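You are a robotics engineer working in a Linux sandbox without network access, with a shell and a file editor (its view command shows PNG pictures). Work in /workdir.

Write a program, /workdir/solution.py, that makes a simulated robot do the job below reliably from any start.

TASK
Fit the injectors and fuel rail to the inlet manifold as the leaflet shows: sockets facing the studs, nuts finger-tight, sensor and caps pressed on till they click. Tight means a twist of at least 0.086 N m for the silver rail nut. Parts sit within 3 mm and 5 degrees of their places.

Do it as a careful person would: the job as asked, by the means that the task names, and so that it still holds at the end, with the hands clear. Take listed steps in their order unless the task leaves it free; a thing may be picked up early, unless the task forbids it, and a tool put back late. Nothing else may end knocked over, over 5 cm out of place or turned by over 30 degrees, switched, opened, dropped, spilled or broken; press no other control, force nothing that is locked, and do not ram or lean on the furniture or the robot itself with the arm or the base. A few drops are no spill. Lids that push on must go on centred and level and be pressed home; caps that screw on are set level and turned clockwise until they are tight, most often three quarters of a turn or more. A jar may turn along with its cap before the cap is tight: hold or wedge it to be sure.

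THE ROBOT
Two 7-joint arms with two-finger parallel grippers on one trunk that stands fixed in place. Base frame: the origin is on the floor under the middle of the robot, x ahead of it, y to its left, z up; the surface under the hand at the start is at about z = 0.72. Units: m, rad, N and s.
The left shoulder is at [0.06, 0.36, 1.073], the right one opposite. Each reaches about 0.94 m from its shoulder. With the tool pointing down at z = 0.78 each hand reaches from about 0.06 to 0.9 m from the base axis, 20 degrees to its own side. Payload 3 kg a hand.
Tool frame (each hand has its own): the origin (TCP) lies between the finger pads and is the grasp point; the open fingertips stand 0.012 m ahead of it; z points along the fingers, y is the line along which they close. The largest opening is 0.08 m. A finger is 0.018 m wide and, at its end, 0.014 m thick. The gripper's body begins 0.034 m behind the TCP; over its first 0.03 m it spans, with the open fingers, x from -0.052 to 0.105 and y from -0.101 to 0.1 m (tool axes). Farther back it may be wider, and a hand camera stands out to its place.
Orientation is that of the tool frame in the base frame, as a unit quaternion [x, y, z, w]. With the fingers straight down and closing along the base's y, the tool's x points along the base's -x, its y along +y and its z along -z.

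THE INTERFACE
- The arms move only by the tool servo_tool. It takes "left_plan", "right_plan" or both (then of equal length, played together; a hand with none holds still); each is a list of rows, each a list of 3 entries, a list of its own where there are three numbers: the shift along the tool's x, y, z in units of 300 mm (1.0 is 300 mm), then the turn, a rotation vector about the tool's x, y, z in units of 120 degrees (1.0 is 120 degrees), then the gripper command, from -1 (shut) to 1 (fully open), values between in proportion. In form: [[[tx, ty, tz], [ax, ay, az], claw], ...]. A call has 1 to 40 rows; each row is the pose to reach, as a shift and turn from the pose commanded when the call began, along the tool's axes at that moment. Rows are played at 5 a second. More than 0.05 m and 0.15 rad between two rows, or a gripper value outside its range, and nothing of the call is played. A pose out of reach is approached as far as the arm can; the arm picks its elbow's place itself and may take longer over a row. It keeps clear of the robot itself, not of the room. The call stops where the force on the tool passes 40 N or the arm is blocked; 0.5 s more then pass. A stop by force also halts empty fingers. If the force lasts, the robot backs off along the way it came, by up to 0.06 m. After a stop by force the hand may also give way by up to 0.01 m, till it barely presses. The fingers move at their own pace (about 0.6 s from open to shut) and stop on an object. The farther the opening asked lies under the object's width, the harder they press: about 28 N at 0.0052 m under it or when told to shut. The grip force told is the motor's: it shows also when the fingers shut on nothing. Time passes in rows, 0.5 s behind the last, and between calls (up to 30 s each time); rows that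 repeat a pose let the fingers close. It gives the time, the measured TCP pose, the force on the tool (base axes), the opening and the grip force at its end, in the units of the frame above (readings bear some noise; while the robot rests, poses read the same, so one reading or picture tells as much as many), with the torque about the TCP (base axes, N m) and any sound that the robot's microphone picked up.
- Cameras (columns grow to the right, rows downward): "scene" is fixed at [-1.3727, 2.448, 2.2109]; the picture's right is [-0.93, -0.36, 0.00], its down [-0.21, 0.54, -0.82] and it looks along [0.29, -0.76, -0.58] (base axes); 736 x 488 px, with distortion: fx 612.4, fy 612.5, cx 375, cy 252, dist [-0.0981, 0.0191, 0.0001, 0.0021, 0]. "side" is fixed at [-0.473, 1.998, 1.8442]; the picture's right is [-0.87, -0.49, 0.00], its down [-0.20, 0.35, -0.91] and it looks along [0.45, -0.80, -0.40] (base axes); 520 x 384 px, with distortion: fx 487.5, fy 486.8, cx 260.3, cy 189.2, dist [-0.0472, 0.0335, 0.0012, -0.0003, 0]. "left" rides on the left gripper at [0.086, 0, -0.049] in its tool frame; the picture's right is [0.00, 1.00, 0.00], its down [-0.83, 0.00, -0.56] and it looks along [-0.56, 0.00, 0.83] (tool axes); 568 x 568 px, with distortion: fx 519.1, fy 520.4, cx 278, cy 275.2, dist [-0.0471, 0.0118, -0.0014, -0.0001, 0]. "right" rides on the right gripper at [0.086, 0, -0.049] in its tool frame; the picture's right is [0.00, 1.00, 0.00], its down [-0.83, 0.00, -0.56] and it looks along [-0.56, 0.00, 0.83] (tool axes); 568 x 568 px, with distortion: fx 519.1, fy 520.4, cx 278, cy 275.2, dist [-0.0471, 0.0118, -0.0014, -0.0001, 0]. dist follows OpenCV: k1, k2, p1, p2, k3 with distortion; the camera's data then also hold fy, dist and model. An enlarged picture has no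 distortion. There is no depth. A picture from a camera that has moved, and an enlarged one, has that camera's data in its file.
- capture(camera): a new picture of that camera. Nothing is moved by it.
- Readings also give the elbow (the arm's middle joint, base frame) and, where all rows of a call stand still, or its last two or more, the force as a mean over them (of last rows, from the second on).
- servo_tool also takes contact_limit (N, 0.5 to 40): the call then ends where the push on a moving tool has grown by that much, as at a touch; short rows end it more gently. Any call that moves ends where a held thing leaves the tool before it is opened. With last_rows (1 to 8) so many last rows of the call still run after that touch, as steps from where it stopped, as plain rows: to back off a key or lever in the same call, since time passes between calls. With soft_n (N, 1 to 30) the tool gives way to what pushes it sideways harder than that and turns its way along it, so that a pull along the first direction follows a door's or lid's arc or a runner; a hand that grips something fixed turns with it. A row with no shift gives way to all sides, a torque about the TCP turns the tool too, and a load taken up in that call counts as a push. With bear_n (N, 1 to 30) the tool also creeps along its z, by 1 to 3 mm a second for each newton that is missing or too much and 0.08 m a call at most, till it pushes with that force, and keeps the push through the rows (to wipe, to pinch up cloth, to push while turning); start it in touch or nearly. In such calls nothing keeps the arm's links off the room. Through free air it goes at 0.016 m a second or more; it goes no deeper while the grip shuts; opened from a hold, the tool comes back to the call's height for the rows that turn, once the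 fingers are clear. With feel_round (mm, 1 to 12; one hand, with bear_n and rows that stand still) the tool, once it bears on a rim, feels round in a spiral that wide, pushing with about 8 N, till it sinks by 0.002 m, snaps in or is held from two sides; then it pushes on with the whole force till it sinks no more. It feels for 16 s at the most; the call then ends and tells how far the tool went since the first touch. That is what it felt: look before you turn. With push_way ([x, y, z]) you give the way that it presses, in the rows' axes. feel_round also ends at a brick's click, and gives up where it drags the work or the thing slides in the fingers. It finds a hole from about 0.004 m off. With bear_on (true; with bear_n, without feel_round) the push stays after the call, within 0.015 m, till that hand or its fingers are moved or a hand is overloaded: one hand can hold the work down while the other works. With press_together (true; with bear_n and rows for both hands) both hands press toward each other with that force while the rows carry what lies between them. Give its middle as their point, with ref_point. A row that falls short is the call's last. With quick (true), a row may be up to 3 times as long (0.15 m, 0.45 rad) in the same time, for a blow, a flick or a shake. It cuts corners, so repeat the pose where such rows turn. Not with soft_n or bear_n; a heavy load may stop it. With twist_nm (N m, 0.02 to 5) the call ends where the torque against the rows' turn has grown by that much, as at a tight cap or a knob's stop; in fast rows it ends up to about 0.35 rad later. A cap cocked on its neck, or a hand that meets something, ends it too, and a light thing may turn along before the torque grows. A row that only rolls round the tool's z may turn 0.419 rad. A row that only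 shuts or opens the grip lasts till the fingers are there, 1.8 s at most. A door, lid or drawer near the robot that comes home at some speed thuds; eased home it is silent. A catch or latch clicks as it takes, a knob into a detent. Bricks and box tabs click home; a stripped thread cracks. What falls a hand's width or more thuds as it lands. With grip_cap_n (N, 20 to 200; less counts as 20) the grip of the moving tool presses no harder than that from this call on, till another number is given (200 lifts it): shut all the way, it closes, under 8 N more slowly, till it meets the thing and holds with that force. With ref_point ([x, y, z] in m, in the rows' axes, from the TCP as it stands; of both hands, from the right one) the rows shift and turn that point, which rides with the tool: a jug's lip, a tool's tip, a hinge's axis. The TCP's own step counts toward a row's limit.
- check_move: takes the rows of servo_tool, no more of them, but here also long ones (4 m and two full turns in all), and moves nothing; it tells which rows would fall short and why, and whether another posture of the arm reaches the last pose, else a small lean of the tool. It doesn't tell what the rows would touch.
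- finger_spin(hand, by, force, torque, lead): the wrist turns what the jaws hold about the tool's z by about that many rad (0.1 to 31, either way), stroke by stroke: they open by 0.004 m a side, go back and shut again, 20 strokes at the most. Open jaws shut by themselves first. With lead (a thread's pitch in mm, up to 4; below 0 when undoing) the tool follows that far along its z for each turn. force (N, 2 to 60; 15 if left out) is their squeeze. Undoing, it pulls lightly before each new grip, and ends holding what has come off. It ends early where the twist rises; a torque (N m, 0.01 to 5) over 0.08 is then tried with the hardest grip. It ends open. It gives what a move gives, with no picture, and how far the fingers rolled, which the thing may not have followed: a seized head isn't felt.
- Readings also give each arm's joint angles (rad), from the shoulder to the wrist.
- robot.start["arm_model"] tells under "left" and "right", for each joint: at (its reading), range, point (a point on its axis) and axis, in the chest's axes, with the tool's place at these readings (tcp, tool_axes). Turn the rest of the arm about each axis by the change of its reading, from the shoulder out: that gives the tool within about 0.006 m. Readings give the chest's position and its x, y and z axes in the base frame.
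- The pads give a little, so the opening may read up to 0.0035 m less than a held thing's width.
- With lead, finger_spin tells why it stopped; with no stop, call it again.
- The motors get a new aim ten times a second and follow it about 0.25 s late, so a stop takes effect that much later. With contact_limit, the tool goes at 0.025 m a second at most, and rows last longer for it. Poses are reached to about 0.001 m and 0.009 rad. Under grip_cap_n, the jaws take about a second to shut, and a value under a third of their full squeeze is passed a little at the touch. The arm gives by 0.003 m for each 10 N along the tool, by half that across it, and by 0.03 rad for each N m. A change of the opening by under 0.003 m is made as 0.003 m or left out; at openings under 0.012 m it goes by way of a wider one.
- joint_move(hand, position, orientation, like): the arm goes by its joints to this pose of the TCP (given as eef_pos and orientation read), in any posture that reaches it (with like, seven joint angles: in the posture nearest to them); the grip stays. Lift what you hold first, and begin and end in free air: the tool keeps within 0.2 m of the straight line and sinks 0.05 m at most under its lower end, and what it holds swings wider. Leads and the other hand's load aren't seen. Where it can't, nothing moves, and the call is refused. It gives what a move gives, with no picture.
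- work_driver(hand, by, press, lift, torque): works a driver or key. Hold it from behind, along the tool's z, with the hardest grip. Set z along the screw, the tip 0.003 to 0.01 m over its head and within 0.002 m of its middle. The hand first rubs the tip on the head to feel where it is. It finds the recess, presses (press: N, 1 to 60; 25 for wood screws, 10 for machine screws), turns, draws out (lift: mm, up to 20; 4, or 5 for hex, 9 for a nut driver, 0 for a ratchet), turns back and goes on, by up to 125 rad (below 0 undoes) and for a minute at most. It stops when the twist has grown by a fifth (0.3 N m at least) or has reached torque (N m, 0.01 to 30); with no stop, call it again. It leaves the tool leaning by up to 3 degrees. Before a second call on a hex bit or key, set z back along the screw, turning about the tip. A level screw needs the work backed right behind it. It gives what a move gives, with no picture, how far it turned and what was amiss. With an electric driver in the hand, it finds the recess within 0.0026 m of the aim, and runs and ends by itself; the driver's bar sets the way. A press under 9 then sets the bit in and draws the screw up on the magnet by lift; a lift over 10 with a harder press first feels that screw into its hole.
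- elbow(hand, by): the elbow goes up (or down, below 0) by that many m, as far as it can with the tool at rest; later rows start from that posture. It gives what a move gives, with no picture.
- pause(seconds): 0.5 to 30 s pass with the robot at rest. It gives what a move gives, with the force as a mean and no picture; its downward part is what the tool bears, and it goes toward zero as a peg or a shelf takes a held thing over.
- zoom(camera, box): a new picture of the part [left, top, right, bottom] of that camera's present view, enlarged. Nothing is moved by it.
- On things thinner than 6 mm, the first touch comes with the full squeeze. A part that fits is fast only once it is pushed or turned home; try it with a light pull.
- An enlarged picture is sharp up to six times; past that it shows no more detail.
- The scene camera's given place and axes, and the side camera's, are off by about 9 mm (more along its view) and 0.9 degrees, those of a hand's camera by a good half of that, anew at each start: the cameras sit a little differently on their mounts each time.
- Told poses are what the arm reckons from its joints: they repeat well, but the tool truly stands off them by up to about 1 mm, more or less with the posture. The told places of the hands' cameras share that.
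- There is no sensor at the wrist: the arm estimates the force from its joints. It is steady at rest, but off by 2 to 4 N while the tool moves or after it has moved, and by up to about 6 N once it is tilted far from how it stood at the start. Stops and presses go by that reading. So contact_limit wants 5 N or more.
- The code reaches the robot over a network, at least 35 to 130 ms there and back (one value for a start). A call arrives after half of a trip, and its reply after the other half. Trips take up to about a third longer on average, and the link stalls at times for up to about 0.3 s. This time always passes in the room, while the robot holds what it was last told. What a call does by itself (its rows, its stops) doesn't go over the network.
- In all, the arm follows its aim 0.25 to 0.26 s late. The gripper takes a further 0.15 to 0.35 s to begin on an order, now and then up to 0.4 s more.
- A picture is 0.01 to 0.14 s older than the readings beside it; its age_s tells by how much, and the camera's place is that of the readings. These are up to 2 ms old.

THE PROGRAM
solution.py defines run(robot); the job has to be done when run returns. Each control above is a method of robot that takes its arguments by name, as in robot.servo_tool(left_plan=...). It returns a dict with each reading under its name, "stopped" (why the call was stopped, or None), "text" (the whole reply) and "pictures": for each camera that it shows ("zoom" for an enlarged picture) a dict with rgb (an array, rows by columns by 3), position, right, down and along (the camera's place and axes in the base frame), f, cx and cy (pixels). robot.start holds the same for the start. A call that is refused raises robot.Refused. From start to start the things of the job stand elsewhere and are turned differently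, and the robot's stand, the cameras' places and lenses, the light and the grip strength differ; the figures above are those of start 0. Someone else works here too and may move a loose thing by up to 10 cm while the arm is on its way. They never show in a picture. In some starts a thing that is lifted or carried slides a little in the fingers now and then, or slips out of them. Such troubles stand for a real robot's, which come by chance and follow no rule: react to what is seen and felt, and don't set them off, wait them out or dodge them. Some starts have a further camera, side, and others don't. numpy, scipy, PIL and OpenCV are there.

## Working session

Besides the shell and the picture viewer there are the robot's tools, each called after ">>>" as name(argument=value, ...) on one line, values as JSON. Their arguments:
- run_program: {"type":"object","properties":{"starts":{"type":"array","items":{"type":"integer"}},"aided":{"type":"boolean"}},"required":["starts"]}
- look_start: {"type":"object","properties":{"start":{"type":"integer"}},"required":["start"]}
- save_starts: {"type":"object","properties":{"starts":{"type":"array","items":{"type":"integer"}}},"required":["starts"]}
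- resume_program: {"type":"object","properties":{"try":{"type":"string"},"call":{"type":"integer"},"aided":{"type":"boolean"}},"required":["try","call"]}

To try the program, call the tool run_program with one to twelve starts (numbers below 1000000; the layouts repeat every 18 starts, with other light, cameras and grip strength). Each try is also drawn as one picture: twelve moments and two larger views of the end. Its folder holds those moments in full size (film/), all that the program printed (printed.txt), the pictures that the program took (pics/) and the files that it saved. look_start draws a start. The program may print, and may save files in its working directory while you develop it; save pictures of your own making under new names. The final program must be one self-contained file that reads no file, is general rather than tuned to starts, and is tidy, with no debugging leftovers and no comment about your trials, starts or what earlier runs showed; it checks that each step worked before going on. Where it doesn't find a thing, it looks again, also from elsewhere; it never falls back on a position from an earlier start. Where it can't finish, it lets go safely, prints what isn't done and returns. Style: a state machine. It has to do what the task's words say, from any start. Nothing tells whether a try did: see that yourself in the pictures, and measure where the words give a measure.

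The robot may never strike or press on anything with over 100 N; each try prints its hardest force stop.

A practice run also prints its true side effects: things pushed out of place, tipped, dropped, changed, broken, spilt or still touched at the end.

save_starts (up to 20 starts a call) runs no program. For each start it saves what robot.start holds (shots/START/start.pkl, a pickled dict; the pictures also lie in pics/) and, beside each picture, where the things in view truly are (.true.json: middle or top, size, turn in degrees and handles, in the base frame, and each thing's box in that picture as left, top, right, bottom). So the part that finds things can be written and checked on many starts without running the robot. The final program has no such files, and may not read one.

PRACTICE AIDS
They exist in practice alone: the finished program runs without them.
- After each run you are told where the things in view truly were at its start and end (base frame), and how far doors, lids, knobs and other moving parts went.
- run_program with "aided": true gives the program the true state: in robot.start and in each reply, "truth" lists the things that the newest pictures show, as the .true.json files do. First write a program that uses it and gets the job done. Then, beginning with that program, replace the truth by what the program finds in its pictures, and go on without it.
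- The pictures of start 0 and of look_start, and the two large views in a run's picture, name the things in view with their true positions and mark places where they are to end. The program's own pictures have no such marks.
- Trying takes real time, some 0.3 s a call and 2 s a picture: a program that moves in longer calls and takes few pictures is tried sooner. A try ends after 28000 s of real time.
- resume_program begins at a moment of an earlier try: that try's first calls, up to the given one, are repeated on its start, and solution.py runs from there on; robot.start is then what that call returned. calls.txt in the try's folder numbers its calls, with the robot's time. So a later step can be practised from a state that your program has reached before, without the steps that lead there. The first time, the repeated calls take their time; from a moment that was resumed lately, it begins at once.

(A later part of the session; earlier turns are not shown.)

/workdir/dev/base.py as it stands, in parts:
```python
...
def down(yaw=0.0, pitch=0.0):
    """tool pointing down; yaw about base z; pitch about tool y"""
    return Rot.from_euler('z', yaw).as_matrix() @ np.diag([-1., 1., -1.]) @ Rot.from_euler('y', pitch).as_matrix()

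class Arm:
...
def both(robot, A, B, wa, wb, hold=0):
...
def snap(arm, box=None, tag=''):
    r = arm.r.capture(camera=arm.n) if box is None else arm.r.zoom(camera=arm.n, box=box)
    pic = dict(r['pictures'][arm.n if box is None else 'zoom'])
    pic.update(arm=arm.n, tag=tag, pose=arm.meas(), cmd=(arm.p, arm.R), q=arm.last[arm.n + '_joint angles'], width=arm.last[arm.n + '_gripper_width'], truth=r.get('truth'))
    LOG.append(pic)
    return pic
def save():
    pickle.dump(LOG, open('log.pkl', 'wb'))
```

>>> run_program(starts=[0,1], aided=true)

```text
start 0: the program ran to its end; ended at 11 s after 12 calls; force stops 0; side effects: none; picture: runs/004_start0/film.png
truly, at the start (base frame, m): fuel injector middle [0.542, 0.215, 0.728], turned -161.0 degrees; fuel injector middle [0.663, 0.281, 0.728], turned 92.0 degrees; fuel injector middle [0.474, 0.226, 0.728], turned 131.0 degrees; rail spacer middle [0.522, -0.167, 0.735], turned 5.0 degrees; fuel rail middle [0.627, -0.32, 0.74], turned -6.0 degrees; silver rail nut middle [0.601, -0.237, 0.725], turned -116.0 degrees; silver rail nut middle [0.809, -0.075, 0.725], turned 62.0 degrees; air sensor middle [0.768, 0.495, 0.731], turned 157.0 degrees; yellow vacuum cap middle [0.651, -0.14, 0.728], turned -18.0 degrees; red valve cap middle [0.782, 0.242, 0.728], turned -90.0 degrees
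truly, at the end (base frame, m): injector seal middle [0.521, 0.003, 0.726], turned 56.0 degrees; fuel injector middle [0.542, 0.215, 0.728], turned -161.0 degrees; fuel injector middle [0.663, 0.281, 0.728], turned 92.0 degrees; fuel injector middle [0.474, 0.226, 0.728], turned 131.0 degrees; rail spacer middle [0.522, -0.167, 0.735], turned 5.0 degrees; rail spacer middle [0.481, -0.231, 0.735], turned -103.0 degrees; fuel rail middle [0.627, -0.32, 0.74], turned -6.0 degrees; silver rail nut middle [0.601, -0.237, 0.725], turned -116.0 degrees; silver rail nut middle [0.809, -0.075, 0.725], turned 62.0 degrees; air sensor middle [0.768, 0.495, 0.731], turned 157.0 degrees; yellow vacuum cap middle [0.651, -0.14, 0.728], turned -18.0 degrees; red valve cap middle [0.782, 0.242, 0.728], turned -90.0 degrees; leaflet middle [0.935, 0.247, 0.853], turned -86.0 degrees
t: 2.8
left_eef_pos: [0.5002, 0.5, 1.1201]
left_orientation: [0.0, 0.975, -0.001, -0.224]
left_wrist_force: [-0.9, -2.2, -1.3]
left_mean force: [-1.0, -1.5, -1.14]
left_moment: [0.08, -0.07, -0.15]
left_gripper_width: 0.0799
left_gripper_force: 0.0
left_joint angles: [-0.11, -0.01, -0.147, 1.911, -0.11, 1.679, -0.243]
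left_elbow: [0.1362, 0.381, 1.3902]
right_eef_pos: [0.5005, 0.0002, 1.1199]
right_orientation: [0.0, 0.975, -0.001, -0.222]
right_wrist_force: [-0.1, -0.2, 2.3]
right_mean force: [-0.25, 0.39, 2.12]
right_moment: [-0.12, -0.15, 0.03]
right_gripper_width: 0.0799
right_gripper_forc
t: 5.9
left_eef_pos: [0.4997, 0.1496, 1.1201]
left_orientation: [0.0, 0.975, -0.001, -0.224]
left_wrist_force: [-2.4, 0.3, -1.6]
left_mean force: [-2.34, 0.45, -1.63]
left_moment: [-0.05, -0.14, 0.01]
left_gripper_width: 0.0799
left_gripper_force: 0.0
left_joint angles: [0.201, 0.056, 0.18, 1.834, 0.155, 1.674, 0.363]
left_elbow: [0.154, 0.326, 1.384]
right_eef_pos: [0.4996, -0.3802, 1.12]
right_orientation: [0.0, 0.975, -0.001, -0.221]
right_wrist_force: [-0.2, 0.4, 1.1]
right_mean force: [-0.2, -0.3, 1.12]
right_moment: [-0.14, -0.07, 0.1]
right_gripper_width: 0.0799
right_gripper_force: 0.1
t: 8.3
left_eef_pos: [0.6871, 0.1505, 1.1199]
left_orientation: [0.001, 0.975, -0.001, -0.222]
left_wrist_force: [-3.1, -0.7, -3.2]
left_moment: [0.16, -0.32, -0.04]
left_gripper_width: 0.0799
left_gripper_force: 0.1
left_joint angles: [0.232, 0.934, 0.145, 0.468, 0.038, 2.169, 0.358]
left_elbow: [0.352, 0.2791, 1.195]
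left hand out of reach, approached as far as the arm can: row 6 (row 6: the arm is stretched; short by 0.033 m and 0.0 rad)
right_eef_pos: [0.7158, -0.3802, 1.1207]
right_orientation: [0.0, 0.976, -0.002, -0.22]
right_wrist_force: [-0.6, 0.2, 1.5]
right_moment: [-0.12, -0.12, -0
t: 10.4
left_eef_pos: [0.6872, 0.267, 1.1196]
left_orientation: [0.001, 0.975, -0.001, -0.223]
left_wrist_force: [-2.4, -0.7, -0.7]
left_moment: [-0.02, -0.2, -0.02]
left_gripper_width: 0.0799
left_gripper_force: 0.1
left_joint angles: [0.037, 0.656, 0.155, 0.951, -0.016, 1.984, 0.178]
left_elbow: [0.317, 0.3378, 1.2732]
right_eef_pos: [0.7138, -0.285, 1.1189]
right_orientation: [0.001, 0.976, 0.0, -0.22]
right_wrist_force: [0.4, -0.6, 1.1]
right_moment: [0.03, -0.05, 0.0]
right_gripper_width: 0.0799
right_gripper_force: 0.1
right_joint angles: [0.073, 0.911, 0.075, 0.504, -0.005, 2.168, 0.133

start 1: the program ran to its end; ended at 12 s after 12 calls; force stops 0; side effects: none; picture: runs/004_start1/film.png
truly, at the start (base frame, m): injector seal middle [0.734, 0.302, 0.726], turned 134.0 degrees; fuel injector middle [0.478, 0.269, 0.728], turned -31.0 degrees; injector seal middle [0.769, 0.23, 0.726], turned 174.0 degrees; fuel injector middle [0.732, 0.143, 0.728], turned 41.0 degrees; injector seal middle [0.441, 0.184, 0.726], turned -57.0 degrees; fuel injector middle [0.409, 0.107, 0.728], turned -75.0 degrees; rail spacer middle [0.54, -0.415, 0.735], turned -35.0 degrees; rail spacer middle [0.49, 0.057, 0.735], turned -137.0 degrees; fuel rail middle [0.673, -0.227, 0.74], turned 131.0 degrees; silver rail nut middle [0.537, -0.35, 0.725], turned 153.0 degrees; silver rail nut middle [0.475, -0.169, 0.725], turned -27.0 degrees; air sensor middle [0.397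, 0.343, 0.731], turned 21.0 degrees; yellow vacuum cap middle [0.609, -0.431, 0.728], turned -168.0 degrees; red valve cap middle [0.531, 0.186, 0.728], turned -86.0 degrees
truly, at the end (base frame, m): injector seal middle [0.734, 0.302, 0.726], turned 134.0 degrees; fuel injector middle [0.478, 0.269, 0.728], turned -31.0 degrees; injector seal middle [0.769, 0.23, 0.726], turned 174.0 degrees; fuel injector middle [0.732, 0.143, 0.728], turned 41.0 degrees; injector seal middle [0.441, 0.184, 0.726], turned -57.0 degrees; fuel injector middle [0.409, 0.107, 0.728], turned -75.0 degrees; rail spacer middle [0.54, -0.415, 0.735], turned -35.0 degrees; rail spacer middle [0.49, 0.057, 0.735], turned -137.0 degrees; fuel rail middle [0.673, -0.227, 0.74], turned 131.0 degrees; silver rail nut middle [0.537, -0.35, 0.725], turned 153.0 degrees; silver rail nut middle [0.475, -0.169, 0.725], turned -27.0 degrees; air sensor middle [0.397, 0.343, 0.731], turned 21.0 degrees; yellow vacuum cap middle [0.609, -0.431, 0.728], turned -168.0 degrees; red valve cap middle [0.531, 0.186, 0.728], turned -86.0 degrees; leaflet middle [0.903, 0.039, 0.853], turned -88.0 degrees
t: 3.4
left_eef_pos: [0.4998, 0.5006, 1.1196]
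left_orientation: [0.0, 0.975, 0.002, -0.223]
left_wrist_force: [1.6, -1.2, -1.4]
left_mean force: [1.49, -0.19, -0.04]
left_moment: [0.06, 0.2, -0.13]
left_gripper_width: 0.0801
left_gripper_force: 0.0
left_joint angles: [0.15, -0.014, -0.403, 1.916, -0.119, 1.677, -0.239]
left_elbow: [0.1351, 0.3809, 1.3902]
right_eef_pos: [0.4997, -0.0005, 1.12]
right_orientation: [-0.001, 0.975, 0.0, -0.224]
right_wrist_force: [0.6, -1.3, -1.2]
right_mean force: [0.72, -2.12, -1.24]
right_moment: [0.08, 0.2, -0.24]
right_gripper_width: 0.0801
right_gripper_forc
t: 6.7
left_eef_pos: [0.4993, 0.15, 1.1203]
left_orientation: [0.0, 0.975, 0.002, -0.223]
left_wrist_force: [0.7, 1.3, 0.5]
left_mean force: [0.77, 0.23, -0.02]
left_moment: [0.06, 0.12, 0.03]
left_gripper_width: 0.0801
left_gripper_force: 0.1
left_joint angles: [0.428, 0.052, -0.054, 1.836, 0.161, 1.676, 0.356]
left_elbow: [0.1521, 0.323, 1.3841]
right_eef_pos: [0.4999, -0.3804, 1.1202]
right_orientation: [-0.002, 0.975, 0.0, -0.224]
right_wrist_force: [0.3, -1.5, -0.9]
right_mean force: [0.69, -2.48, -0.54]
right_moment: [0.13, 0.2, -0.16]
right_gripper_width: 0.0801
right_gripper_force: 0.0
t: 9.5
left_eef_pos: [0.6868, 0.1503, 1.1193]
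left_orientation: [0.0, 0.975, 0.002, -0.223]
left_wrist_force: [2.0, -0.5, -0.4]
left_moment: [0.12, 0.26, -0.22]
left_gripper_width: 0.0801
left_gripper_force: 0.0
left_joint angles: [0.302, 0.941, -0.093, 0.452, 0.209, 2.183, 0.314]
left_elbow: [0.3521, 0.277, 1.1931]
left hand out of reach, approached as far as the arm can: row 6 (row 6: the arm is stretched; short by 0.033 m and 0.0 rad)
right_eef_pos: [0.7156, -0.3803, 1.12]
right_orientation: [-0.001, 0.975, 0.001, -0.222]
right_wrist_force: [0.5, -1.2, 0.7]
right_moment: [0.0, 0.16, -0.22]

t: 11.6
left_eef_pos: [0.6871, 0.2668, 1.1197]
left_orientation: [0.0, 0.975, 0.002, -0.223]
left_wrist_force: [1.2, 0.2, -1.5]
left_moment: [0.1, 0.17, 0.05]
left_gripper_width: 0.0801
left_gripper_force: 0.1
left_joint angles: [0.147, 0.653, -0.035, 0.951, 0.073, 1.986, 0.129]
left_elbow: [0.3149, 0.3252, 1.2738]
right_eef_pos: [0.713, -0.2858, 1.1184]
right_orientation: [0.003, 0.975, 0.001, -0.222]
right_wrist_force: [0.6, -1.4, 1.2]
right_moment: [0.12, 0.11, -0.34]
right_gripper_width: 0.0801
right_gripper_force: 0.0
right_joint angles: [0.066, 0.969, 0.115, 0.4, -0.035, 2.218, 0.143]
ri
```

```bash
cd /workdir; ls runs runs/*start1; grep -E "STOP|eef_pos|orient" runs/*start1/printed.txt
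```

```text
runs:
002_start0
003_start0
004_start0
004_start1

runs/004_start1:
calls.txt
film
film.png
log.pkl
pics
printed.txt
solution.py
left_eef_pos: [0.4998, 0.5006, 1.1196]
left_orientation: [0.0, 0.975, 0.002, -0.223]
right_eef_pos: [0.4997, -0.0005, 1.12]
right_orientation: [-0.001, 0.975, 0.0, -0.224]
left_eef_pos: [0.4993, 0.15, 1.1203]
left_orientation: [0.0, 0.975, 0.002, -0.223]
right_eef_pos: [0.4999, -0.3804, 1.1202]
right_orientation: [-0.002, 0.975, 0.0, -0.224]
left_eef_pos: [0.6868, 0.1503, 1.1193]
left_orientation: [0.0, 0.975, 0.002, -0.223]
right_eef_pos: [0.7156, -0.3803, 1.12]
right_orientation: [-0.001, 0.975, 0.001, -0.222]
left_eef_pos: [0.6871, 0.2668, 1.1197]
left_orientation: [0.0, 0.975, 0.002, -0.223]
right_eef_pos: [0.713, -0.2858, 1.1184]
right_orientation: [0.003, 0.975, 0.001, -0.222]
```

```bash
cd /workdir; cat > dev/e1.py <<'EOF'
def run(robot):
    L = Arm(robot, 'left'); Rr = Arm(robot, 'right')
    for x,yl,yr,pt in [(0.46,0.52,-0.02,0.5),(0.46,0.17,-0.38,0.5),(0.67,0.17,-0.38,0.3),(0.67,0.52,-0.05,0.3)]:
        r=both(robot,L,Rr,([x,yl,1.12],down(0,pt),1),([x,yr,1.12],down(0,pt),1),hold=2)
        snap(L); snap(Rr)
    save()
EOF
cat dev/base.py dev/e1.py > solution.py
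```

```text
(no output)
```

>>> run_program(starts=[0,1,2,3,4,5,6,7,8], aided=true)

```text
start 0: the program ran to its end; ended at 11 s after 12 calls; force stops 0; side effects: none; picture: runs/005_start0/film.png
truly, at the start (base frame, m): fuel injector middle [0.542, 0.215, 0.728], turned -161.0 degrees; fuel injector middle [0.663, 0.281, 0.728], turned 92.0 degrees; fuel injector middle [0.474, 0.226, 0.728], turned 131.0 degrees; rail spacer middle [0.522, -0.167, 0.735], turned 5.0 degrees; fuel rail middle [0.627, -0.32, 0.74], turned -6.0 degrees; silver rail nut middle [0.601, -0.237, 0.725], turned -116.0 degrees; silver rail nut middle [0.809, -0.075, 0.725], turned 62.0 degrees; air sensor middle [0.768, 0.495, 0.731], turned 157.0 degrees; yellow vacuum cap middle [0.651, -0.14, 0.728], turned -18.0 degrees; red valve cap middle [0.782, 0.242, 0.728], turned -90.0 degrees
truly, at the end (base frame, m): injector seal middle [0.521, 0.003, 0.726], turned 56.0 degrees; fuel injector middle [0.542, 0.215, 0.728], turned -161.0 degrees; injector seal middle [0.612, 0.563, 0.726], turned 165.0 degrees; fuel injector middle [0.663, 0.281, 0.728], turned 92.0 degrees; fuel injector middle [0.474, 0.226, 0.728], turned 131.0 degrees; rail spacer middle [0.522, -0.167, 0.735], turned 5.0 degrees; fuel rail middle [0.627, -0.32, 0.74], turned -6.0 degrees; silver rail nut middle [0.601, -0.237, 0.725], turned -116.0 degrees; silver rail nut middle [0.809, -0.075, 0.725], turned 62.0 degrees; air sensor middle [0.768, 0.495, 0.731], turned 157.0 degrees; yellow vacuum cap middle [0.651, -0.14, 0.728], turned -18.0 degrees; red valve cap middle [0.782, 0.242, 0.728], turned -90.0 degrees

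start 1: the program ran to its end; ended at 13 s after 12 calls; force stops 0; side effects: none; picture: runs/005_start1/film.png
truly, at the start (base frame, m): injector seal middle [0.734, 0.302, 0.726], turned 134.0 degrees; fuel injector middle [0.478, 0.269, 0.728], turned -31.0 degrees; injector seal middle [0.769, 0.23, 0.726], turned 174.0 degrees; fuel injector middle [0.732, 0.143, 0.728], turned 41.0 degrees; injector seal middle [0.441, 0.184, 0.726], turned -57.0 degrees; fuel injector middle [0.409, 0.107, 0.728], turned -75.0 degrees; rail spacer middle [0.54, -0.415, 0.735], turned -35.0 degrees; rail spacer middle [0.49, 0.057, 0.735], turned -137.0 degrees; fuel rail middle [0.673, -0.227, 0.74], turned 131.0 degrees; silver rail nut middle [0.537, -0.35, 0.725], turned 153.0 degrees; silver rail nut middle [0.475, -0.169, 0.725], turned -27.0 degrees; air sensor middle [0.397, 0.343, 0.731], turned 21.0 degrees; yellow vacuum cap middle [0.609, -0.431, 0.728], turned -168.0 degrees; red valve cap middle [0.531, 0.186, 0.728], turned -86.0 degrees
truly, at the end (base frame, m): injector seal middle [0.734, 0.302, 0.726], turned 134.0 degrees; fuel injector middle [0.478, 0.269, 0.728], turned -31.0 degrees; injector seal middle [0.769, 0.23, 0.726], turned 174.0 degrees; fuel injector middle [0.732, 0.143, 0.728], turned 41.0 degrees; fuel injector middle [0.409, 0.107, 0.728], turned -75.0 degrees; rail spacer middle [0.49, 0.057, 0.735], turned -137.0 degrees; fuel rail middle [0.673, -0.227, 0.74], turned 131.0 degrees; silver rail nut middle [0.537, -0.35, 0.725], turned 153.0 degrees; silver rail nut middle [0.475, -0.169, 0.725], turned -27.0 degrees; air sensor middle [0.397, 0.343, 0.731], turned 21.0 degrees; red valve cap middle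 [0.531, 0.186, 0.728], turned -86.0 degrees; leaflet middle [0.903, 0.039, 0.853], turned -88.0 degrees

start 2: the program ran to its end; ended at 11 s after 12 calls; force stops 0; side effects: none; picture: runs/005_start2/film.png
truly, at the start (base frame, m): fuel injector middle [0.78, 0.467, 0.728], turned 173.0 degrees; injector seal middle [0.86, 0.291, 0.726], turned 86.0 degrees; fuel injector middle [0.553, 0.274, 0.728], turned -58.0 degrees; injector seal middle [0.822, 0.401, 0.726], turned 149.0 degrees; fuel injector middle [0.545, 0.17, 0.728], turned -33.0 degrees; rail spacer middle [0.562, 0.067, 0.735], turned 128.0 degrees; rail spacer middle [0.568, -0.011, 0.735], turned -4.0 degrees; fuel rail middle [0.779, -0.155, 0.74], turned -106.0 degrees; silver rail nut middle [0.751, -0.434, 0.725], turned -61.0 degrees; air sensor middle [0.614, 0.426, 0.731], turned 134.0 degrees; yellow vacuum cap middle [0.668, -0.284, 0.728], turned -54.0 degrees; red valve cap middle [0.657, 0.399, 0.728], turned 62.0 degrees
truly, at the end (base frame, m): injector seal middle [0.768, 0.545, 0.726], turned -72.0 degrees; fuel injector middle [0.78, 0.467, 0.728], turned 173.0 degrees; injector seal middle [0.86, 0.291, 0.726], turned 86.0 degrees; fuel injector middle [0.553, 0.274, 0.728], turned -58.0 degrees; injector seal middle [0.822, 0.401, 0.726], turned 149.0 degrees; fuel injector middle [0.545, 0.17, 0.728], turned -33.0 degrees; rail spacer middle [0.562, 0.067, 0.735], turned 128.0 degrees; rail spacer middle [0.568, -0.011, 0.735], turned -4.0 degrees; fuel rail middle [0.779, -0.155, 0.74], turned -106.0 degrees; silver rail nut middle [0.512, -0.021, 0.725], turned 42.0 degrees; air sensor middle [0.614, 0.426, 0.731], turned 134.0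 degrees; yellow vacuum cap middle [0.668, -0.284, 0.728], turned -54.0 degrees; red valve cap middle [0.657, 0.399, 0.728], turned 62.0 degrees

start 3: the program ran to its end; ended at 11 s after 12 calls; force stops 0; side effects: none; picture: runs/005_start3/film.png
truly, at the start (base frame, m): injector seal middle [0.474, 0.424, 0.726], turned 42.0 degrees; fuel injector middle [0.451, 0.308, 0.728], turned -15.0 degrees; injector seal middle [0.674, 0.313, 0.726], turned 12.0 degrees; fuel injector middle [0.732, 0.321, 0.728], turned 33.0 degrees; injector seal middle [0.712, 0.42, 0.726], turned -113.0 degrees; fuel injector middle [0.465, 0.197, 0.728], turned -164.0 degrees; rail spacer middle [0.576, -0.161, 0.735], turned 30.0 degrees; rail spacer middle [0.724, 0.168, 0.735], turned -23.0 degrees; fuel rail middle [0.741, -0.119, 0.74], turned 94.0 degrees; silver rail nut middle [0.666, -0.195, 0.725], turned -78.0 degrees; silver rail nut middle [0.664, -0.093, 0.725], turned 61.0 degrees; air sensor middle [0.543, 0.278, 0.731], turned 17.0 degrees; yellow vacuum cap middle [0.579, -0.279, 0.728], turned -20.0 degrees; red valve cap middle [0.736, 0.542, 0.728], turned -22.0 degrees
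truly, at the end (base frame, m): fuel injector middle [0.451, 0.308, 0.728], turned -15.0 degrees; injector seal middle [0.674, 0.313, 0.726], turned 12.0 degrees; fuel injector middle [0.732, 0.321, 0.728], turned 33.0 degrees; injector seal middle [0.712, 0.42, 0.726], turned -113.0 degrees; fuel injector middle [0.465, 0.197, 0.728], turned -164.0 degrees; rail spacer middle [0.576, -0.161, 0.735], turned 30.0 degrees; rail spacer middle [0.724, 0.168, 0.735], turned -23.0 degrees; fuel rail middle [0.741, -0.119, 0.74], turned 94.0 degrees; silver rail nut middle [0.666, -0.195, 0.725], turned -78.0 degrees; silver rail nut middle [0.664, -0.093, 0.725], turned 61.0 degrees; air sensor middle [0.543, 0.278, 0.731], turned 17.0 degrees; yellow vacuum cap middle [0.579, -0.279, 0.728], turned -20.0 degrees; red valve cap middle [0.736, 0.542, 0.728], turned -22.0 degrees; leaflet middle [0.896, -0.004, 0.853], turned -91.0 degrees

start 4: the program ran to its end; ended at 10 s after 12 calls; force stops 0; side effects: none; picture: runs/005_start4/film.png
truly, at the start (base frame, m): injector seal middle [0.503, 0.64, 0.726], turned -172.0 degrees; fuel injector middle [0.361, 0.405, 0.728], turned -176.0 degrees; injector seal middle [0.504, 0.547, 0.726], turned -74.0 degrees; fuel injector middle [0.588, 0.335, 0.728], turned -90.0 degrees; injector seal middle [0.73, 0.463, 0.726], turned -143.0 degrees; fuel injector middle [0.435, 0.199, 0.728], turned 2.0 degrees; rail spacer middle [0.668, 0.016, 0.735], turned -82.0 degrees; rail spacer middle [0.473, -0.002, 0.735], turned 48.0 degrees; fuel rail middle [0.724, -0.177, 0.74], turned 75.0 degrees; silver rail nut middle [0.566, -0.085, 0.725], turned 177.0 degrees; silver rail nut middle [0.508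, -0.166, 0.725], turned -168.0 degrees; air sensor middle [0.369, 0.288, 0.731], turned 157.0 degrees; yellow vacuum cap middle [0.608, -0.294, 0.728], turned -26.0 degrees; red valve cap middle [0.444, 0.543, 0.728], turned -14.0 degrees
truly, at the end (base frame, m): injector seal middle [0.503, 0.64, 0.726], turned -172.0 degrees; fuel injector middle [0.361, 0.405, 0.728], turned -176.0 degrees; injector seal middle [0.504, 0.547, 0.726], turned -74.0 degrees; fuel injector middle [0.588, 0.335, 0.728], turned -90.0 degrees; injector seal middle [0.73, 0.463, 0.726], turned -143.0 degrees; fuel injector middle [0.435, 0.199, 0.728], turned 2.0 degrees; rail spacer middle [0.668, 0.016, 0.735], turned -82.0 degrees; fuel rail middle [0.724, -0.177, 0.74], turned 75.0 degrees; silver rail nut middle [0.566, -0.085, 0.725], turned 177.0 degrees; silver rail nut middle [0.508, -0.166, 0.725], turned -168.0 degrees; air sensor middle [0.369, 0.288, 0.731], turned 157.0 degrees; yellow vacuum cap middle [0.608, -0.294, 0.728], turned -26.0 degrees; leaflet middle [0.883, 0.187, 0.853], turned -78.0 degrees

start 5: the program ran to its end; ended at 11 s after 12 calls; force stops 0; side effects: none; picture: runs/005_start5/film.png
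truly, at the start (base frame, m): injector seal middle [0.828, 0.177, 0.726], turned 98.0 degrees; fuel injector middle [0.513, 0.403, 0.728], turned -137.0 degrees; injector seal middle [0.514, 0.284, 0.726], turned -176.0 degrees; fuel injector middle [0.898, 0.329, 0.728], turned 29.0 degrees; injector seal middle [0.593, 0.152, 0.726], turned 168.0 degrees; fuel injector middle [0.52, 0.064, 0.728], turned 13.0 degrees; rail spacer middle [0.763, -0.186, 0.735], turned -48.0 degrees; rail spacer middle [0.755, -0.247, 0.735], turned 109.0 degrees; fuel rail middle [0.692, -0.303, 0.74], turned -89.0 degrees; silver rail nut middle [0.828, -0.356, 0.725], turned -174.0 degrees; silver rail nut middle [0.598, -0.203, 0.725], turned -32.0 degrees; air sensor middle [0.627, 0.35, 0.731], turned 63.0 degrees; yellow vacuum cap middle [0.497, -0.267, 0.728], turned -165.0 degrees; red valve cap middle [0.655, 0.187, 0.728], turned -107.0 degrees
truly, at the end (base frame, m): injector seal middle [0.828, 0.177, 0.726], turned 98.0 degrees; fuel injector middle [0.513, 0.403, 0.728], turned -137.0 degrees; injector seal middle [0.514, 0.284, 0.726], turned -176.0 degrees; fuel injector middle [0.898, 0.329, 0.728], turned 29.0 degrees; injector seal middle [0.593, 0.152, 0.726], turned 168.0 degrees; fuel injector middle [0.52, 0.064, 0.728], turned 13.0 degrees; rail spacer middle [0.763, -0.186, 0.735], turned -48.0 degrees; rail spacer middle [0.755, -0.247, 0.735], turned 109.0 degrees; fuel rail middle [0.692, -0.303, 0.74], turned -89.0 degrees; silver rail nut middle [0.828, -0.356, 0.725], turned -174.0 degrees; silver rail nut middle [0.598, -0.203, 0.725], turned -32.0 degrees; air sensor middle [0.627, 0.35, 0.731], turned 63.0 degrees; yellow vacuum cap middle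 [0.497, -0.267, 0.728], turned -165.0 degrees; red valve cap middle [0.655, 0.187, 0.728], turned -107.0 degrees; leaflet middle [0.958, 0.011, 0.853], turned -89.0 degrees

start 6: the program ran to its end; ended at 11 s after 12 calls; force stops 0; side effects: none; picture: runs/005_start6/film.png
truly, at the start (base frame, m): injector seal middle [0.612, 0.368, 0.726], turned -71.0 degrees; fuel injector middle [0.673, 0.473, 0.748], turned 165.0 degrees; injector seal middle [0.576, 0.291, 0.726], turned 41.0 degrees; fuel injector middle [0.406, 0.455, 0.728], turned -56.0 degrees; injector seal middle [0.572, 0.247, 0.726], turned -16.0 degrees; fuel injector middle [0.601, 0.607, 0.728], turned -74.0 degrees; rail spacer middle [0.444, 0.072, 0.735], turned -63.0 degrees; rail spacer middle [0.415, -0.226, 0.735], turned 146.0 degrees; fuel rail middle [0.646, -0.202, 0.74], turned -88.0 degrees; silver rail nut middle [0.426, -0.041, 0.725], turned 75.0 degrees; silver rail nut middle [0.562, -0.31, 0.725], turned 125.0 degrees; air sensor middle [0.586, 0.504, 0.731], turned -173.0 degrees; yellow vacuum cap middle [0.731, -0.111, 0.728], turned 169.0 degrees; red valve cap middle [0.391, 0.244, 0.728], turned 37.0 degrees
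truly, at the end (base frame, m): injector seal middle [0.612, 0.368, 0.726], turned -71.0 degrees; fuel injector middle [0.673, 0.473, 0.748], turned 165.0 degrees; injector seal middle [0.576, 0.291, 0.726], turned 41.0 degrees; fuel injector middle [0.406, 0.455, 0.728], turned -56.0 degrees; injector seal middle [0.572, 0.247, 0.726], turned -16.0 degrees; fuel injector middle [0.601, 0.607, 0.728], turned -74.0 degrees; rail spacer middle [0.444, 0.072, 0.735], turned -63.0 degrees; rail spacer middle [0.415, -0.226, 0.735], turned 146.0 degrees; fuel rail middle [0.646, -0.202, 0.74], turned -88.0 degrees; silver rail nut middle [0.426, -0.041, 0.725], turned 75.0 degrees; silver rail nut middle [0.562, -0.31, 0.725], turned 125.0 degrees; air sensor middle [0.586, 0.504, 0.731], turned -173.0 degrees; yellow vacuum cap middle [0.731, -0.111, 0.728], turned 169.0 degrees; red valve cap middle [0.391, 0.244, 0.728], turned 37.0 degrees

start 7: the program ran to its end; ended at 11 s after 12 calls; force stops 0; side effects: none; picture: runs/005_start7/film.png
truly, at the start (base frame, m): injector seal middle [0.452, 0.113, 0.726], turned -170.0 degrees; fuel injector middle [0.658, 0.191, 0.728], turned -81.0 degrees; injector seal middle [0.64, 0.522, 0.726], turned 14.0 degrees; fuel injector middle [0.553, 0.406, 0.728], turned 9.0 degrees; injector seal middle [0.506, 0.152, 0.726], turned -112.0 degrees; fuel injector middle [0.608, -0.092, 0.734], turned -57.0 degrees; rail spacer middle [0.555, 0.193, 0.735], turned -131.0 degrees; rail spacer middle [0.446, 0.054, 0.735], turned 11.0 degrees; fuel rail middle [0.6, -0.238, 0.74], turned 146.0 degrees; silver rail nut middle [0.758, -0.221, 0.725], turned -113.0 degrees; silver rail nut middle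 [0.652, -0.411, 0.725], turned 63.0 degrees; air sensor middle [0.743, 0.377, 0.731], turned 117.0 degrees; yellow vacuum cap middle [0.482, -0.016, 0.728], turned 114.0 degrees; red valve cap middle [0.511, 0.384, 0.728], turned 130.0 degrees; leaflet middle [0.91, -0.033, 0.853], turned -87.0 degrees
truly, at the end (base frame, m): fuel injector middle [0.658, 0.191, 0.728], turned -81.0 degrees; injector seal middle [0.64, 0.522, 0.726], turned 14.0 degrees; fuel injector middle [0.553, 0.406, 0.728], turned 9.0 degrees; injector seal middle [0.506, 0.152, 0.726], turned -112.0 degrees; fuel injector middle [0.608, -0.092, 0.734], turned -57.0 degrees; rail spacer middle [0.555, 0.193, 0.735], turned -131.0 degrees; fuel rail middle [0.6, -0.238, 0.74], turned 146.0 degrees; silver rail nut middle [0.758, -0.221, 0.725], turned -113.0 degrees; silver rail nut middle [0.652, -0.411, 0.725], turned 63.0 degrees; air sensor middle [0.743, 0.377, 0.731], turned 117.0 degrees; red valve cap middle [0.511, 0.384, 0.728], turned 130.0 degrees; leaflet middle [0.91, -0.033, 0.853], turned -87.0 degrees

start 8: the program ran to its end; ended at 11 s after 12 calls; force stops 0; side effects: none; picture: runs/005_start8/film.png
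truly, at the start (base frame, m): injector seal middle [0.469, 0.012, 0.726], turned 75.0 degrees; fuel injector middle [0.747, 0.491, 0.728], turned 19.0 degrees; injector seal middle [0.423, 0.252, 0.726], turned 139.0 degrees; fuel injector middle [0.405, 0.075, 0.728], turned -139.0 degrees; injector seal middle [0.538, 0.252, 0.726], turned -64.0 degrees; fuel injector middle [0.798, 0.381, 0.728], turned -29.0 degrees; rail spacer middle [0.727, -0.196, 0.735], turned 57.0 degrees; rail spacer middle [0.393, -0.166, 0.735], turned 49.0 degrees; fuel rail middle [0.557, -0.177, 0.74], turned -103.0 degrees; silver rail nut middle [0.655, -0.331, 0.725], turned 121.0 degrees; silver rail nut middle [0.348, -0.094, 0.725], turned -161.0 degrees; air sensor middle [0.41, 0.387, 0.731], turned -93.0 degrees; yellow vacuum cap middle [0.465, -0.078, 0.728], turned 78.0 degrees; red valve cap middle [0.502, 0.315, 0.728], turned -154.0 degrees
truly, at the end (base frame, m): injector seal middle [0.469, 0.012, 0.726], turned 75.0 degrees; fuel injector middle [0.747, 0.491, 0.728], turned 19.0 degrees; injector seal middle [0.423, 0.252, 0.726], turned 139.0 degrees; fuel injector middle [0.405, 0.075, 0.728], turned -139.0 degrees; fuel injector middle [0.798, 0.381, 0.728], turned -29.0 degrees; rail spacer middle [0.727, -0.196, 0.735], turned 57.0 degrees; rail spacer middle [0.393, -0.166, 0.735], turned 49.0 degrees; fuel rail middle [0.557, -0.177, 0.74], turned -103.0 degrees; silver rail nut middle [0.655, -0.331, 0.725], turned 121.0 degrees; silver rail nut middle [0.348, -0.094, 0.725], turned -161.0 degrees; air sensor middle [0.41, 0.387, 0.731], turned -93.0 degrees; yellow vacuum cap middle [0.465, -0.078, 0.728], turned 78.0 degrees; red valve cap middle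 [0.502, 0.315, 0.728], turned -154.0 degrees; leaflet middle [0.872, 0.027, 0.853], turned -87.0 degrees
```

>>> run_program(starts=[9,10,11,12,13,14,15,16,17], aided=true)

```text
start 9: the program ran to its end; ended at 12 s after 12 calls; force stops 0; side effects: none; picture: runs/006_start9/film.png
truly, at the start (base frame, m): injector seal middle [0.573, 0.269, 0.726], turned 64.0 degrees; fuel injector middle [0.753, 0.318, 0.728], turned 7.0 degrees; injector seal middle [0.461, 0.008, 0.726], turned -94.0 degrees; fuel injector middle [0.66, 0.103, 0.728], turned -53.0 degrees; fuel injector middle [0.515, 0.169, 0.728], turned -149.0 degrees; rail spacer middle [0.502, -0.097, 0.735], turned -167.0 degrees; rail spacer middle [0.687, -0.246, 0.735], turned 142.0 degrees; fuel rail middle [0.678, -0.553, 0.74], turned -11.0 degrees; silver rail nut middle [0.395, -0.306, 0.725], turned -70.0 degrees; silver rail nut middle [0.597, -0.408, 0.725], turned -89.0 degrees; air sensor middle [0.792, 0.146, 0.731], turned -19.0 degrees; yellow vacuum cap middle [0.543, -0.279, 0.728], turned 106.0 degrees; red valve cap middle [0.57, 0.198, 0.728], turned 113.0 degrees
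truly, at the end (base frame, m): injector seal middle [0.573, 0.269, 0.726], turned 64.0 degrees; fuel injector middle [0.753, 0.318, 0.728], turned 7.0 degrees; injector seal middle [0.461, 0.008, 0.726], turned -94.0 degrees; fuel injector middle [0.66, 0.103, 0.728], turned -53.0 degrees; fuel injector middle [0.515, 0.169, 0.728], turned -149.0 degrees; rail spacer middle [0.502, -0.097, 0.735], turned -167.0 degrees; rail spacer middle [0.687, -0.246, 0.735], turned 142.0 degrees; fuel rail middle [0.678, -0.553, 0.74], turned -11.0 degrees; silver rail nut middle [0.395, -0.306, 0.725], turned -70.0 degrees; silver rail nut middle [0.597, -0.408, 0.725], turned -89.0 degrees; air sensor middle [0.792, 0.146, 0.731], turned -19.0 degrees; yellow vacuum cap middle [0.543, -0.279, 0.728], turned 106.0 degrees; red valve cap middle [0.57, 0.198, 0.728], turned 113.0 degrees; leaflet middle [0.948, -0.159, 0.853], turned -98.0 degrees

start 10: the program ran to its end; ended at 11 s after 12 calls; force stops 0; side effects: none; picture: runs/006_start10/film.png
truly, at the start (base frame, m): injector seal middle [0.711, 0.133, 0.726], turned 138.0 degrees; fuel injector middle [0.559, 0.266, 0.728], turned 174.0 degrees; injector seal middle [0.723, 0.188, 0.726], turned -75.0 degrees; fuel injector middle [0.67, 0.503, 0.728], turned -179.0 degrees; injector seal middle [0.716, 0.262, 0.726], turned -150.0 degrees; fuel injector middle [0.609, 0.183, 0.728], turned -87.0 degrees; rail spacer middle [0.515, -0.272, 0.735], turned 108.0 degrees; rail spacer middle [0.433, -0.126, 0.735], turned -142.0 degrees; fuel rail middle [0.608, -0.249, 0.74], turned -90.0 degrees; silver rail nut middle [0.769, -0.266, 0.725], turned -43.0 degrees; silver rail nut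 middle [0.749, -0.211, 0.725], turned 170.0 degrees; air sensor middle [0.435, 0.115, 0.731], turned -51.0 degrees; yellow vacuum cap middle [0.452, -0.182, 0.728], turned -93.0 degrees; red valve cap middle [0.433, 0.236, 0.728], turned 162.0 degrees
truly, at the end (base frame, m): injector seal middle [0.711, 0.133, 0.726], turned 138.0 degrees; fuel injector middle [0.559, 0.266, 0.728], turned 174.0 degrees; injector seal middle [0.723, 0.188, 0.726], turned -75.0 degrees; fuel injector middle [0.67, 0.503, 0.728], turned -179.0 degrees; injector seal middle [0.716, 0.262, 0.726], turned -150.0 degrees; fuel injector middle [0.609, 0.183, 0.728], turned -87.0 degrees; rail spacer middle [0.515, -0.272, 0.735], turned 108.0 degrees; rail spacer middle [0.433, -0.126, 0.735], turned -142.0 degrees; fuel rail middle [0.608, -0.249, 0.74], turned -90.0 degrees; silver rail nut middle [0.769, -0.266, 0.725], turned -43.0 degrees; silver rail nut middle [0.749, -0.211, 0.725], turned 170.0 degrees; air sensor middle [0.435, 0.115, 0.731], turned -51.0 degrees; yellow vacuum cap middle [0.452, -0.182, 0.728], turned -93.0 degrees; red valve cap middle [0.433, 0.236, 0.728], turned 162.0 degrees; leaflet middle [0.894, 0.151, 0.853], turned -81.0 degrees

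start 11: the program ran to its end; ended at 10 s after 12 calls; force stops 0; side effects: none; picture: runs/006_start11/film.png
truly, at the start (base frame, m): injector seal middle [0.538, 0.447, 0.726], turned -53.0 degrees; fuel injector middle [0.607, 0.172, 0.756], turned 32.0 degrees; injector seal middle [0.429, 0.603, 0.726], turned 34.0 degrees; fuel injector middle [0.71, 0.437, 0.728], turned -112.0 degrees; injector seal middle [0.526, 0.562, 0.726], turned -87.0 degrees; fuel injector middle [0.462, 0.318, 0.728], turned -111.0 degrees; rail spacer middle [0.473, 0.026, 0.735], turned -147.0 degrees; rail spacer middle [0.638, -0.201, 0.735], turned 86.0 degrees; fuel rail middle [0.485, -0.306, 0.74], turned -20.0 degrees; silver rail nut middle [0.485, 0.159, 0.725], turned -25.0 degrees; silver rail nut middle [0.647, -0.067, 0.725], turned 0.0 degrees; air sensor middle [0.495, 0.39, 0.731], turned -71.0 degrees; yellow vacuum cap middle [0.683, -0.173, 0.728], turned -12.0 degrees; red valve cap middle [0.694, 0.302, 0.728], turned -32.0 degrees
truly, at the end (base frame, m): injector seal middle [0.538, 0.447, 0.726], turned -53.0 degrees; fuel injector middle [0.607, 0.172, 0.756], turned 32.0 degrees; injector seal middle [0.429, 0.603, 0.726], turned 34.0 degrees; fuel injector middle [0.71, 0.437, 0.728], turned -112.0 degrees; injector seal middle [0.526, 0.562, 0.726], turned -87.0 degrees; fuel injector middle [0.462, 0.318, 0.728], turned -111.0 degrees; rail spacer middle [0.638, -0.201, 0.735], turned 86.0 degrees; fuel rail middle [0.485, -0.306, 0.74], turned -20.0 degrees; silver rail nut middle [0.485, 0.159, 0.725], turned -25.0 degrees; silver rail nut middle [0.647, -0.067, 0.725], turned 0.0 degrees; air sensor middle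 [0.495, 0.39, 0.731], turned -71.0 degrees; yellow vacuum cap middle [0.683, -0.173, 0.728], turned -12.0 degrees; red valve cap middle [0.694, 0.302, 0.728], turned -32.0 degrees; leaflet middle [0.871, 0.144, 0.853], turned -84.0 degrees

start 12: the program ran to its end; ended at 10 s after 12 calls; force stops 0; side effects: none; picture: runs/006_start12/film.png
truly, at the start (base frame, m): injector seal middle [0.716, 0.496, 0.726], turned 94.0 degrees; fuel injector middle [0.668, 0.288, 0.729], turned -60.0 degrees; injector seal middle [0.751, 0.186, 0.726], turned 48.0 degrees; fuel injector middle [0.806, 0.55, 0.728], turned 175.0 degrees; injector seal middle [0.492, 0.532, 0.726], turned 145.0 degrees; fuel injector middle [0.5, 0.202, 0.728], turned -22.0 degrees; rail spacer middle [0.501, -0.231, 0.735], turned 44.0 degrees; rail spacer middle [0.459, 0.094, 0.735], turned 63.0 degrees; fuel rail middle [0.73, -0.27, 0.74], turned 91.0 degrees; silver rail nut middle [0.718, -0.049, 0.725], turned -172.0 degrees; silver rail nut middle [0.645, -0.193, 0.725], turned 109.0 degrees; air sensor middle [0.564, 0.333, 0.731], turned 151.0 degrees; yellow vacuum cap middle [0.435, 0.035, 0.728], turned 146.0 degrees; red valve cap middle [0.563, 0.388, 0.728], turned 178.0 degrees; leaflet middle [0.898, 0.035, 0.853], turned -85.0 degrees
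truly, at the end (base frame, m): injector seal middle [0.716, 0.496, 0.726], turned 94.0 degrees; fuel injector middle [0.668, 0.288, 0.729], turned -60.0 degrees; injector seal middle [0.751, 0.186, 0.726], turned 48.0 degrees; fuel injector middle [0.806, 0.55, 0.728], turned 175.0 degrees; injector seal middle [0.492, 0.532, 0.726], turned 145.0 degrees; fuel injector middle [0.5, 0.202, 0.728], turned -22.0 degrees; rail spacer middle [0.501, -0.231, 0.735], turned 44.0 degrees; fuel rail middle [0.73, -0.27, 0.74], turned 91.0 degrees; silver rail nut middle [0.718, -0.049, 0.725], turned -172.0 degrees; silver rail nut middle [0.645, -0.193, 0.725], turned 109.0 degrees; air sensor middle [0.564, 0.333, 0.731], turned 151.0 degrees; red valve cap middle [0.563, 0.388, 0.728], turned 178.0 degrees; leaflet middle [0.898, 0.035, 0.853], turned -85.0 degrees

start 13: the program ran to its end; ended at 11 s after 12 calls; force stops 0; side effects: none; picture: runs/006_start13/film.png
truly, at the start (base frame, m): injector seal middle [0.434, 0.448, 0.726], turned 19.0 degrees; fuel injector middle [0.688, 0.6, 0.728], turned -89.0 degrees; injector seal middle [0.658, 0.354, 0.726], turned -168.0 degrees; fuel injector middle [0.48, 0.597, 0.728], turned 47.0 degrees; injector seal middle [0.386, 0.336, 0.726], turned -147.0 degrees; fuel injector middle [0.465, 0.137, 0.728], turned 62.0 degrees; rail spacer middle [0.626, -0.037, 0.735], turned 7.0 degrees; fuel rail middle [0.743, -0.267, 0.74], turned 5.0 degrees; silver rail nut middle [0.795, -0.152, 0.725], turned 125.0 degrees; air sensor middle [0.557, 0.405, 0.731], turned 113.0 degrees; red valve cap middle [0.696, 0.38, 0.728], turned 14.0 degrees
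truly, at the end (base frame, m): fuel injector middle [0.688, 0.6, 0.728], turned -89.0 degrees; injector seal middle [0.658, 0.354, 0.726], turned -168.0 degrees; fuel injector middle [0.48, 0.597, 0.728], turned 47.0 degrees; fuel injector middle [0.465, 0.137, 0.728], turned 62.0 degrees; rail spacer middle [0.626, -0.037, 0.735], turned 7.0 degrees; fuel rail middle [0.743, -0.267, 0.74], turned 5.0 degrees; silver rail nut middle [0.795, -0.152, 0.725], turned 125.0 degrees; air sensor middle [0.557, 0.405, 0.731], turned 113.0 degrees; yellow vacuum cap middle [0.5, -0.154, 0.728], turned -114.0 degrees; red valve cap middle [0.696, 0.38, 0.728], turned 14.0 degrees

start 14: the program ran to its end; ended at 10 s after 12 calls; force stops 0; side effects: none; picture: runs/006_start14/film.png
truly, at the start (base frame, m): injector seal middle [0.449, 0.33, 0.726], turned 163.0 degrees; fuel injector middle [0.667, 0.285, 0.728], turned -84.0 degrees; injector seal middle [0.683, 0.583, 0.726], turned 42.0 degrees; fuel injector middle [0.493, 0.261, 0.728], turned 82.0 degrees; injector seal middle [0.885, 0.451, 0.726], turned -50.0 degrees; fuel injector middle [0.487, 0.095, 0.728], turned 40.0 degrees; rail spacer middle [0.634, -0.091, 0.735], turned -41.0 degrees; rail spacer middle [0.765, 0.056, 0.735], turned -114.0 degrees; fuel rail middle [0.755, -0.198, 0.74], turned 108.0 degrees; silver rail nut middle [0.521, -0.325, 0.725], turned -66.0 degrees; silver rail nut middle [0.66, -0.329, 0.725], turned 151.0 degrees; air sensor middle [0.807, 0.552, 0.731], turned -34.0 degrees
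truly, at the end (base frame, m): fuel injector middle [0.667, 0.285, 0.728], turned -84.0 degrees; injector seal middle [0.683, 0.583, 0.726], turned 42.0 degrees; fuel injector middle [0.493, 0.261, 0.728], turned 82.0 degrees; injector seal middle [0.885, 0.451, 0.726], turned -50.0 degrees; fuel injector middle [0.487, 0.095, 0.728], turned 40.0 degrees; rail spacer middle [0.634, -0.091, 0.735], turned -41.0 degrees; rail spacer middle [0.765, 0.056, 0.735], turned -114.0 degrees; fuel rail middle [0.755, -0.198, 0.74], turned 108.0 degrees; silver rail nut middle [0.66, -0.329, 0.725], turned 151.0 degrees; air sensor middle [0.807, 0.552, 0.731], turned -34.0 degrees; leaflet middle [0.908, 0.167, 0.853], turned -92.0 degrees

start 15: the program ran to its end; ended at 12 s after 12 calls; force stops 0; side effects: none; picture: runs/006_start15/film.png
truly, at the start (base frame, m): injector seal middle [0.702, 0.323, 0.726], turned 0.0 degrees; fuel injector middle [0.551, 0.327, 0.728], turned -66.0 degrees; injector seal middle [0.473, -0.096, 0.726], turned -70.0 degrees; fuel injector middle [0.818, 0.282, 0.728], turned -65.0 degrees; injector seal middle [0.607, 0.008, 0.726], turned -32.0 degrees; fuel injector middle [0.791, -0.089, 0.728], turned -85.0 degrees; rail spacer middle [0.516, -0.235, 0.735], turned -117.0 degrees; rail spacer middle [0.497, -0.414, 0.735], turned 129.0 degrees; fuel rail middle [0.699, -0.521, 0.74], turned -179.0 degrees; silver rail nut middle [0.583, -0.373, 0.725], turned -111.0 degrees; silver rail nut middle [0.694, -0.387, 0.725], turned 68.0 degrees; air sensor middle [0.755, 0.165, 0.731], turned -10.0 degrees; yellow vacuum cap middle [0.64, -0.395, 0.728], turned -173.0 degrees; red valve cap middle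 [0.578, 0.049, 0.728], turned 167.0 degrees
truly, at the end (base frame, m): injector seal middle [0.702, 0.323, 0.726], turned 0.0 degrees; fuel injector middle [0.551, 0.327, 0.728], turned -66.0 degrees; injector seal middle [0.473, -0.096, 0.726], turned -70.0 degrees; fuel injector middle [0.818, 0.282, 0.728], turned -65.0 degrees; injector seal middle [0.607, 0.008, 0.726], turned -32.0 degrees; fuel injector middle [0.791, -0.089, 0.728], turned -85.0 degrees; rail spacer middle [0.516, -0.235, 0.735], turned -117.0 degrees; rail spacer middle [0.497, -0.414, 0.735], turned 129.0 degrees; fuel rail middle [0.699, -0.521, 0.74], turned -179.0 degrees; silver rail nut middle [0.583, -0.373, 0.725], turned -111.0 degrees; silver rail nut middle [0.694, -0.387, 0.725], turned 68.0 degrees; air sensor middle [0.755, 0.165, 0.731], turned -10.0 degrees; yellow vacuum cap middle [0.64, -0.395, 0.728], turned -173.0 degrees; red valve cap middle [0.578, 0.049, 0.728], turned 167.0 degrees; leaflet middle [0.964, -0.162, 0.853], turned -90.0 degrees

start 16: the program ran to its end; ended at 11 s after 12 calls; force stops 0; side effects: none; picture: runs/006_start16/film.png
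truly, at the start (base frame, m): injector seal middle [0.516, 0.035, 0.726], turned -66.0 degrees; fuel injector middle [0.681, 0.604, 0.728], turned -1.0 degrees; injector seal middle [0.791, 0.427, 0.726], turned 145.0 degrees; fuel injector middle [0.553, 0.412, 0.728], turned 96.0 degrees; injector seal middle [0.585, 0.357, 0.726], turned -157.0 degrees; fuel injector middle [0.557, 0.51, 0.728], turned 59.0 degrees; rail spacer middle [0.383, 0.026, 0.735], turned 137.0 degrees; rail spacer middle [0.67, -0.359, 0.735], turned -120.0 degrees; fuel rail middle [0.719, -0.213, 0.74], turned -97.0 degrees; silver rail nut middle [0.52, -0.05, 0.725], turned 99.0 degrees; silver rail nut middle [0.457, -0.036, 0.725], turned -126.0 degrees; air sensor middle [0.754, 0.489, 0.731], turned -136.0 degrees; yellow vacuum cap middle [0.571, -0.145, 0.728], turned -74.0 degrees; red valve cap middle [0.535, 0.089, 0.728], turned 57.0 degrees; leaflet middle [0.882, 0.176, 0.853], turned -88.0 degrees
truly, at the end (base frame, m): injector seal middle [0.516, 0.035, 0.726], turned -66.0 degrees; fuel injector middle [0.681, 0.604, 0.728], turned -1.0 degrees; injector seal middle [0.791, 0.427, 0.726], turned 145.0 degrees; fuel injector middle [0.553, 0.412, 0.728], turned 96.0 degrees; injector seal middle [0.585, 0.357, 0.726], turned -157.0 degrees; fuel injector middle [0.557, 0.51, 0.728], turned 59.0 degrees; rail spacer middle [0.383, 0.026, 0.735], turned 137.0 degrees; rail spacer middle [0.67, -0.359, 0.735], turned -120.0 degrees; fuel rail middle [0.719, -0.213, 0.74], turned -97.0 degrees; silver rail nut middle [0.52, -0.05, 0.725], turned 99.0 degrees; silver rail nut middle [0.457, -0.036, 0.725], turned -126.0 degrees; air sensor middle [0.754, 0.489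, 0.731], turned -136.0 degrees; yellow vacuum cap middle [0.571, -0.145, 0.728], turned -74.0 degrees; red valve cap middle [0.535, 0.089, 0.728], turned 57.0 degrees; leaflet middle [0.882, 0.176, 0.853], turned -88.0 degrees

start 17: the program ran to its end; ended at 11 s after 12 calls; force stops 0; side effects: none; picture: runs/006_start17/film.png
truly, at the start (base frame, m): injector seal middle [0.745, 0.308, 0.726], turned -35.0 degrees; fuel injector middle [0.746, 0.411, 0.728], turned -33.0 degrees; injector seal middle [0.525, 0.375, 0.726], turned 175.0 degrees; fuel injector middle [0.574, 0.012, 0.734], turned 98.0 degrees; fuel injector middle [0.7, 0.118, 0.728], turned 65.0 degrees; rail spacer middle [0.726, -0.062, 0.735], turned 133.0 degrees; rail spacer middle [0.38, -0.038, 0.735], turned -115.0 degrees; fuel rail middle [0.616, -0.315, 0.74], turned -101.0 degrees; silver rail nut middle [0.756, -0.113, 0.725], turned 37.0 degrees; silver rail nut middle [0.441, -0.079, 0.725], turned -49.0 degrees; air sensor middle [0.477, 0.185, 0.731], turned -72.0 degrees; yellow vacuum cap middle [0.492, -0.234, 0.728], turned -126.0 degrees; red valve cap middle [0.714, 0.191, 0.728], turned -118.0 degrees
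truly, at the end (base frame, m): injector seal middle [0.745, 0.308, 0.726], turned -35.0 degrees; fuel injector middle [0.746, 0.411, 0.728], turned -33.0 degrees; injector seal middle [0.525, 0.375, 0.726], turned 175.0 degrees; fuel injector middle [0.574, 0.012, 0.734], turned 98.0 degrees; fuel injector middle [0.7, 0.118, 0.728], turned 65.0 degrees; rail spacer middle [0.726, -0.062, 0.735], turned 133.0 degrees; rail spacer middle [0.38, -0.038, 0.735], turned -115.0 degrees; fuel rail middle [0.616, -0.315, 0.74], turned -101.0 degrees; silver rail nut middle [0.756, -0.113, 0.725], turned 37.0 degrees; silver rail nut middle [0.441, -0.079, 0.725], turned -49.0 degrees; air sensor middle [0.477, 0.185, 0.731], turned -72.0 degrees; yellow vacuum cap middle [0.492, -0.234, 0.728], turned -126.0 degrees; red valve cap middle [0.714, 0.191, 0.728], turned -118.0 degrees; leaflet middle [0.908, -0.087, 0.853], turned -90.0 degrees
```

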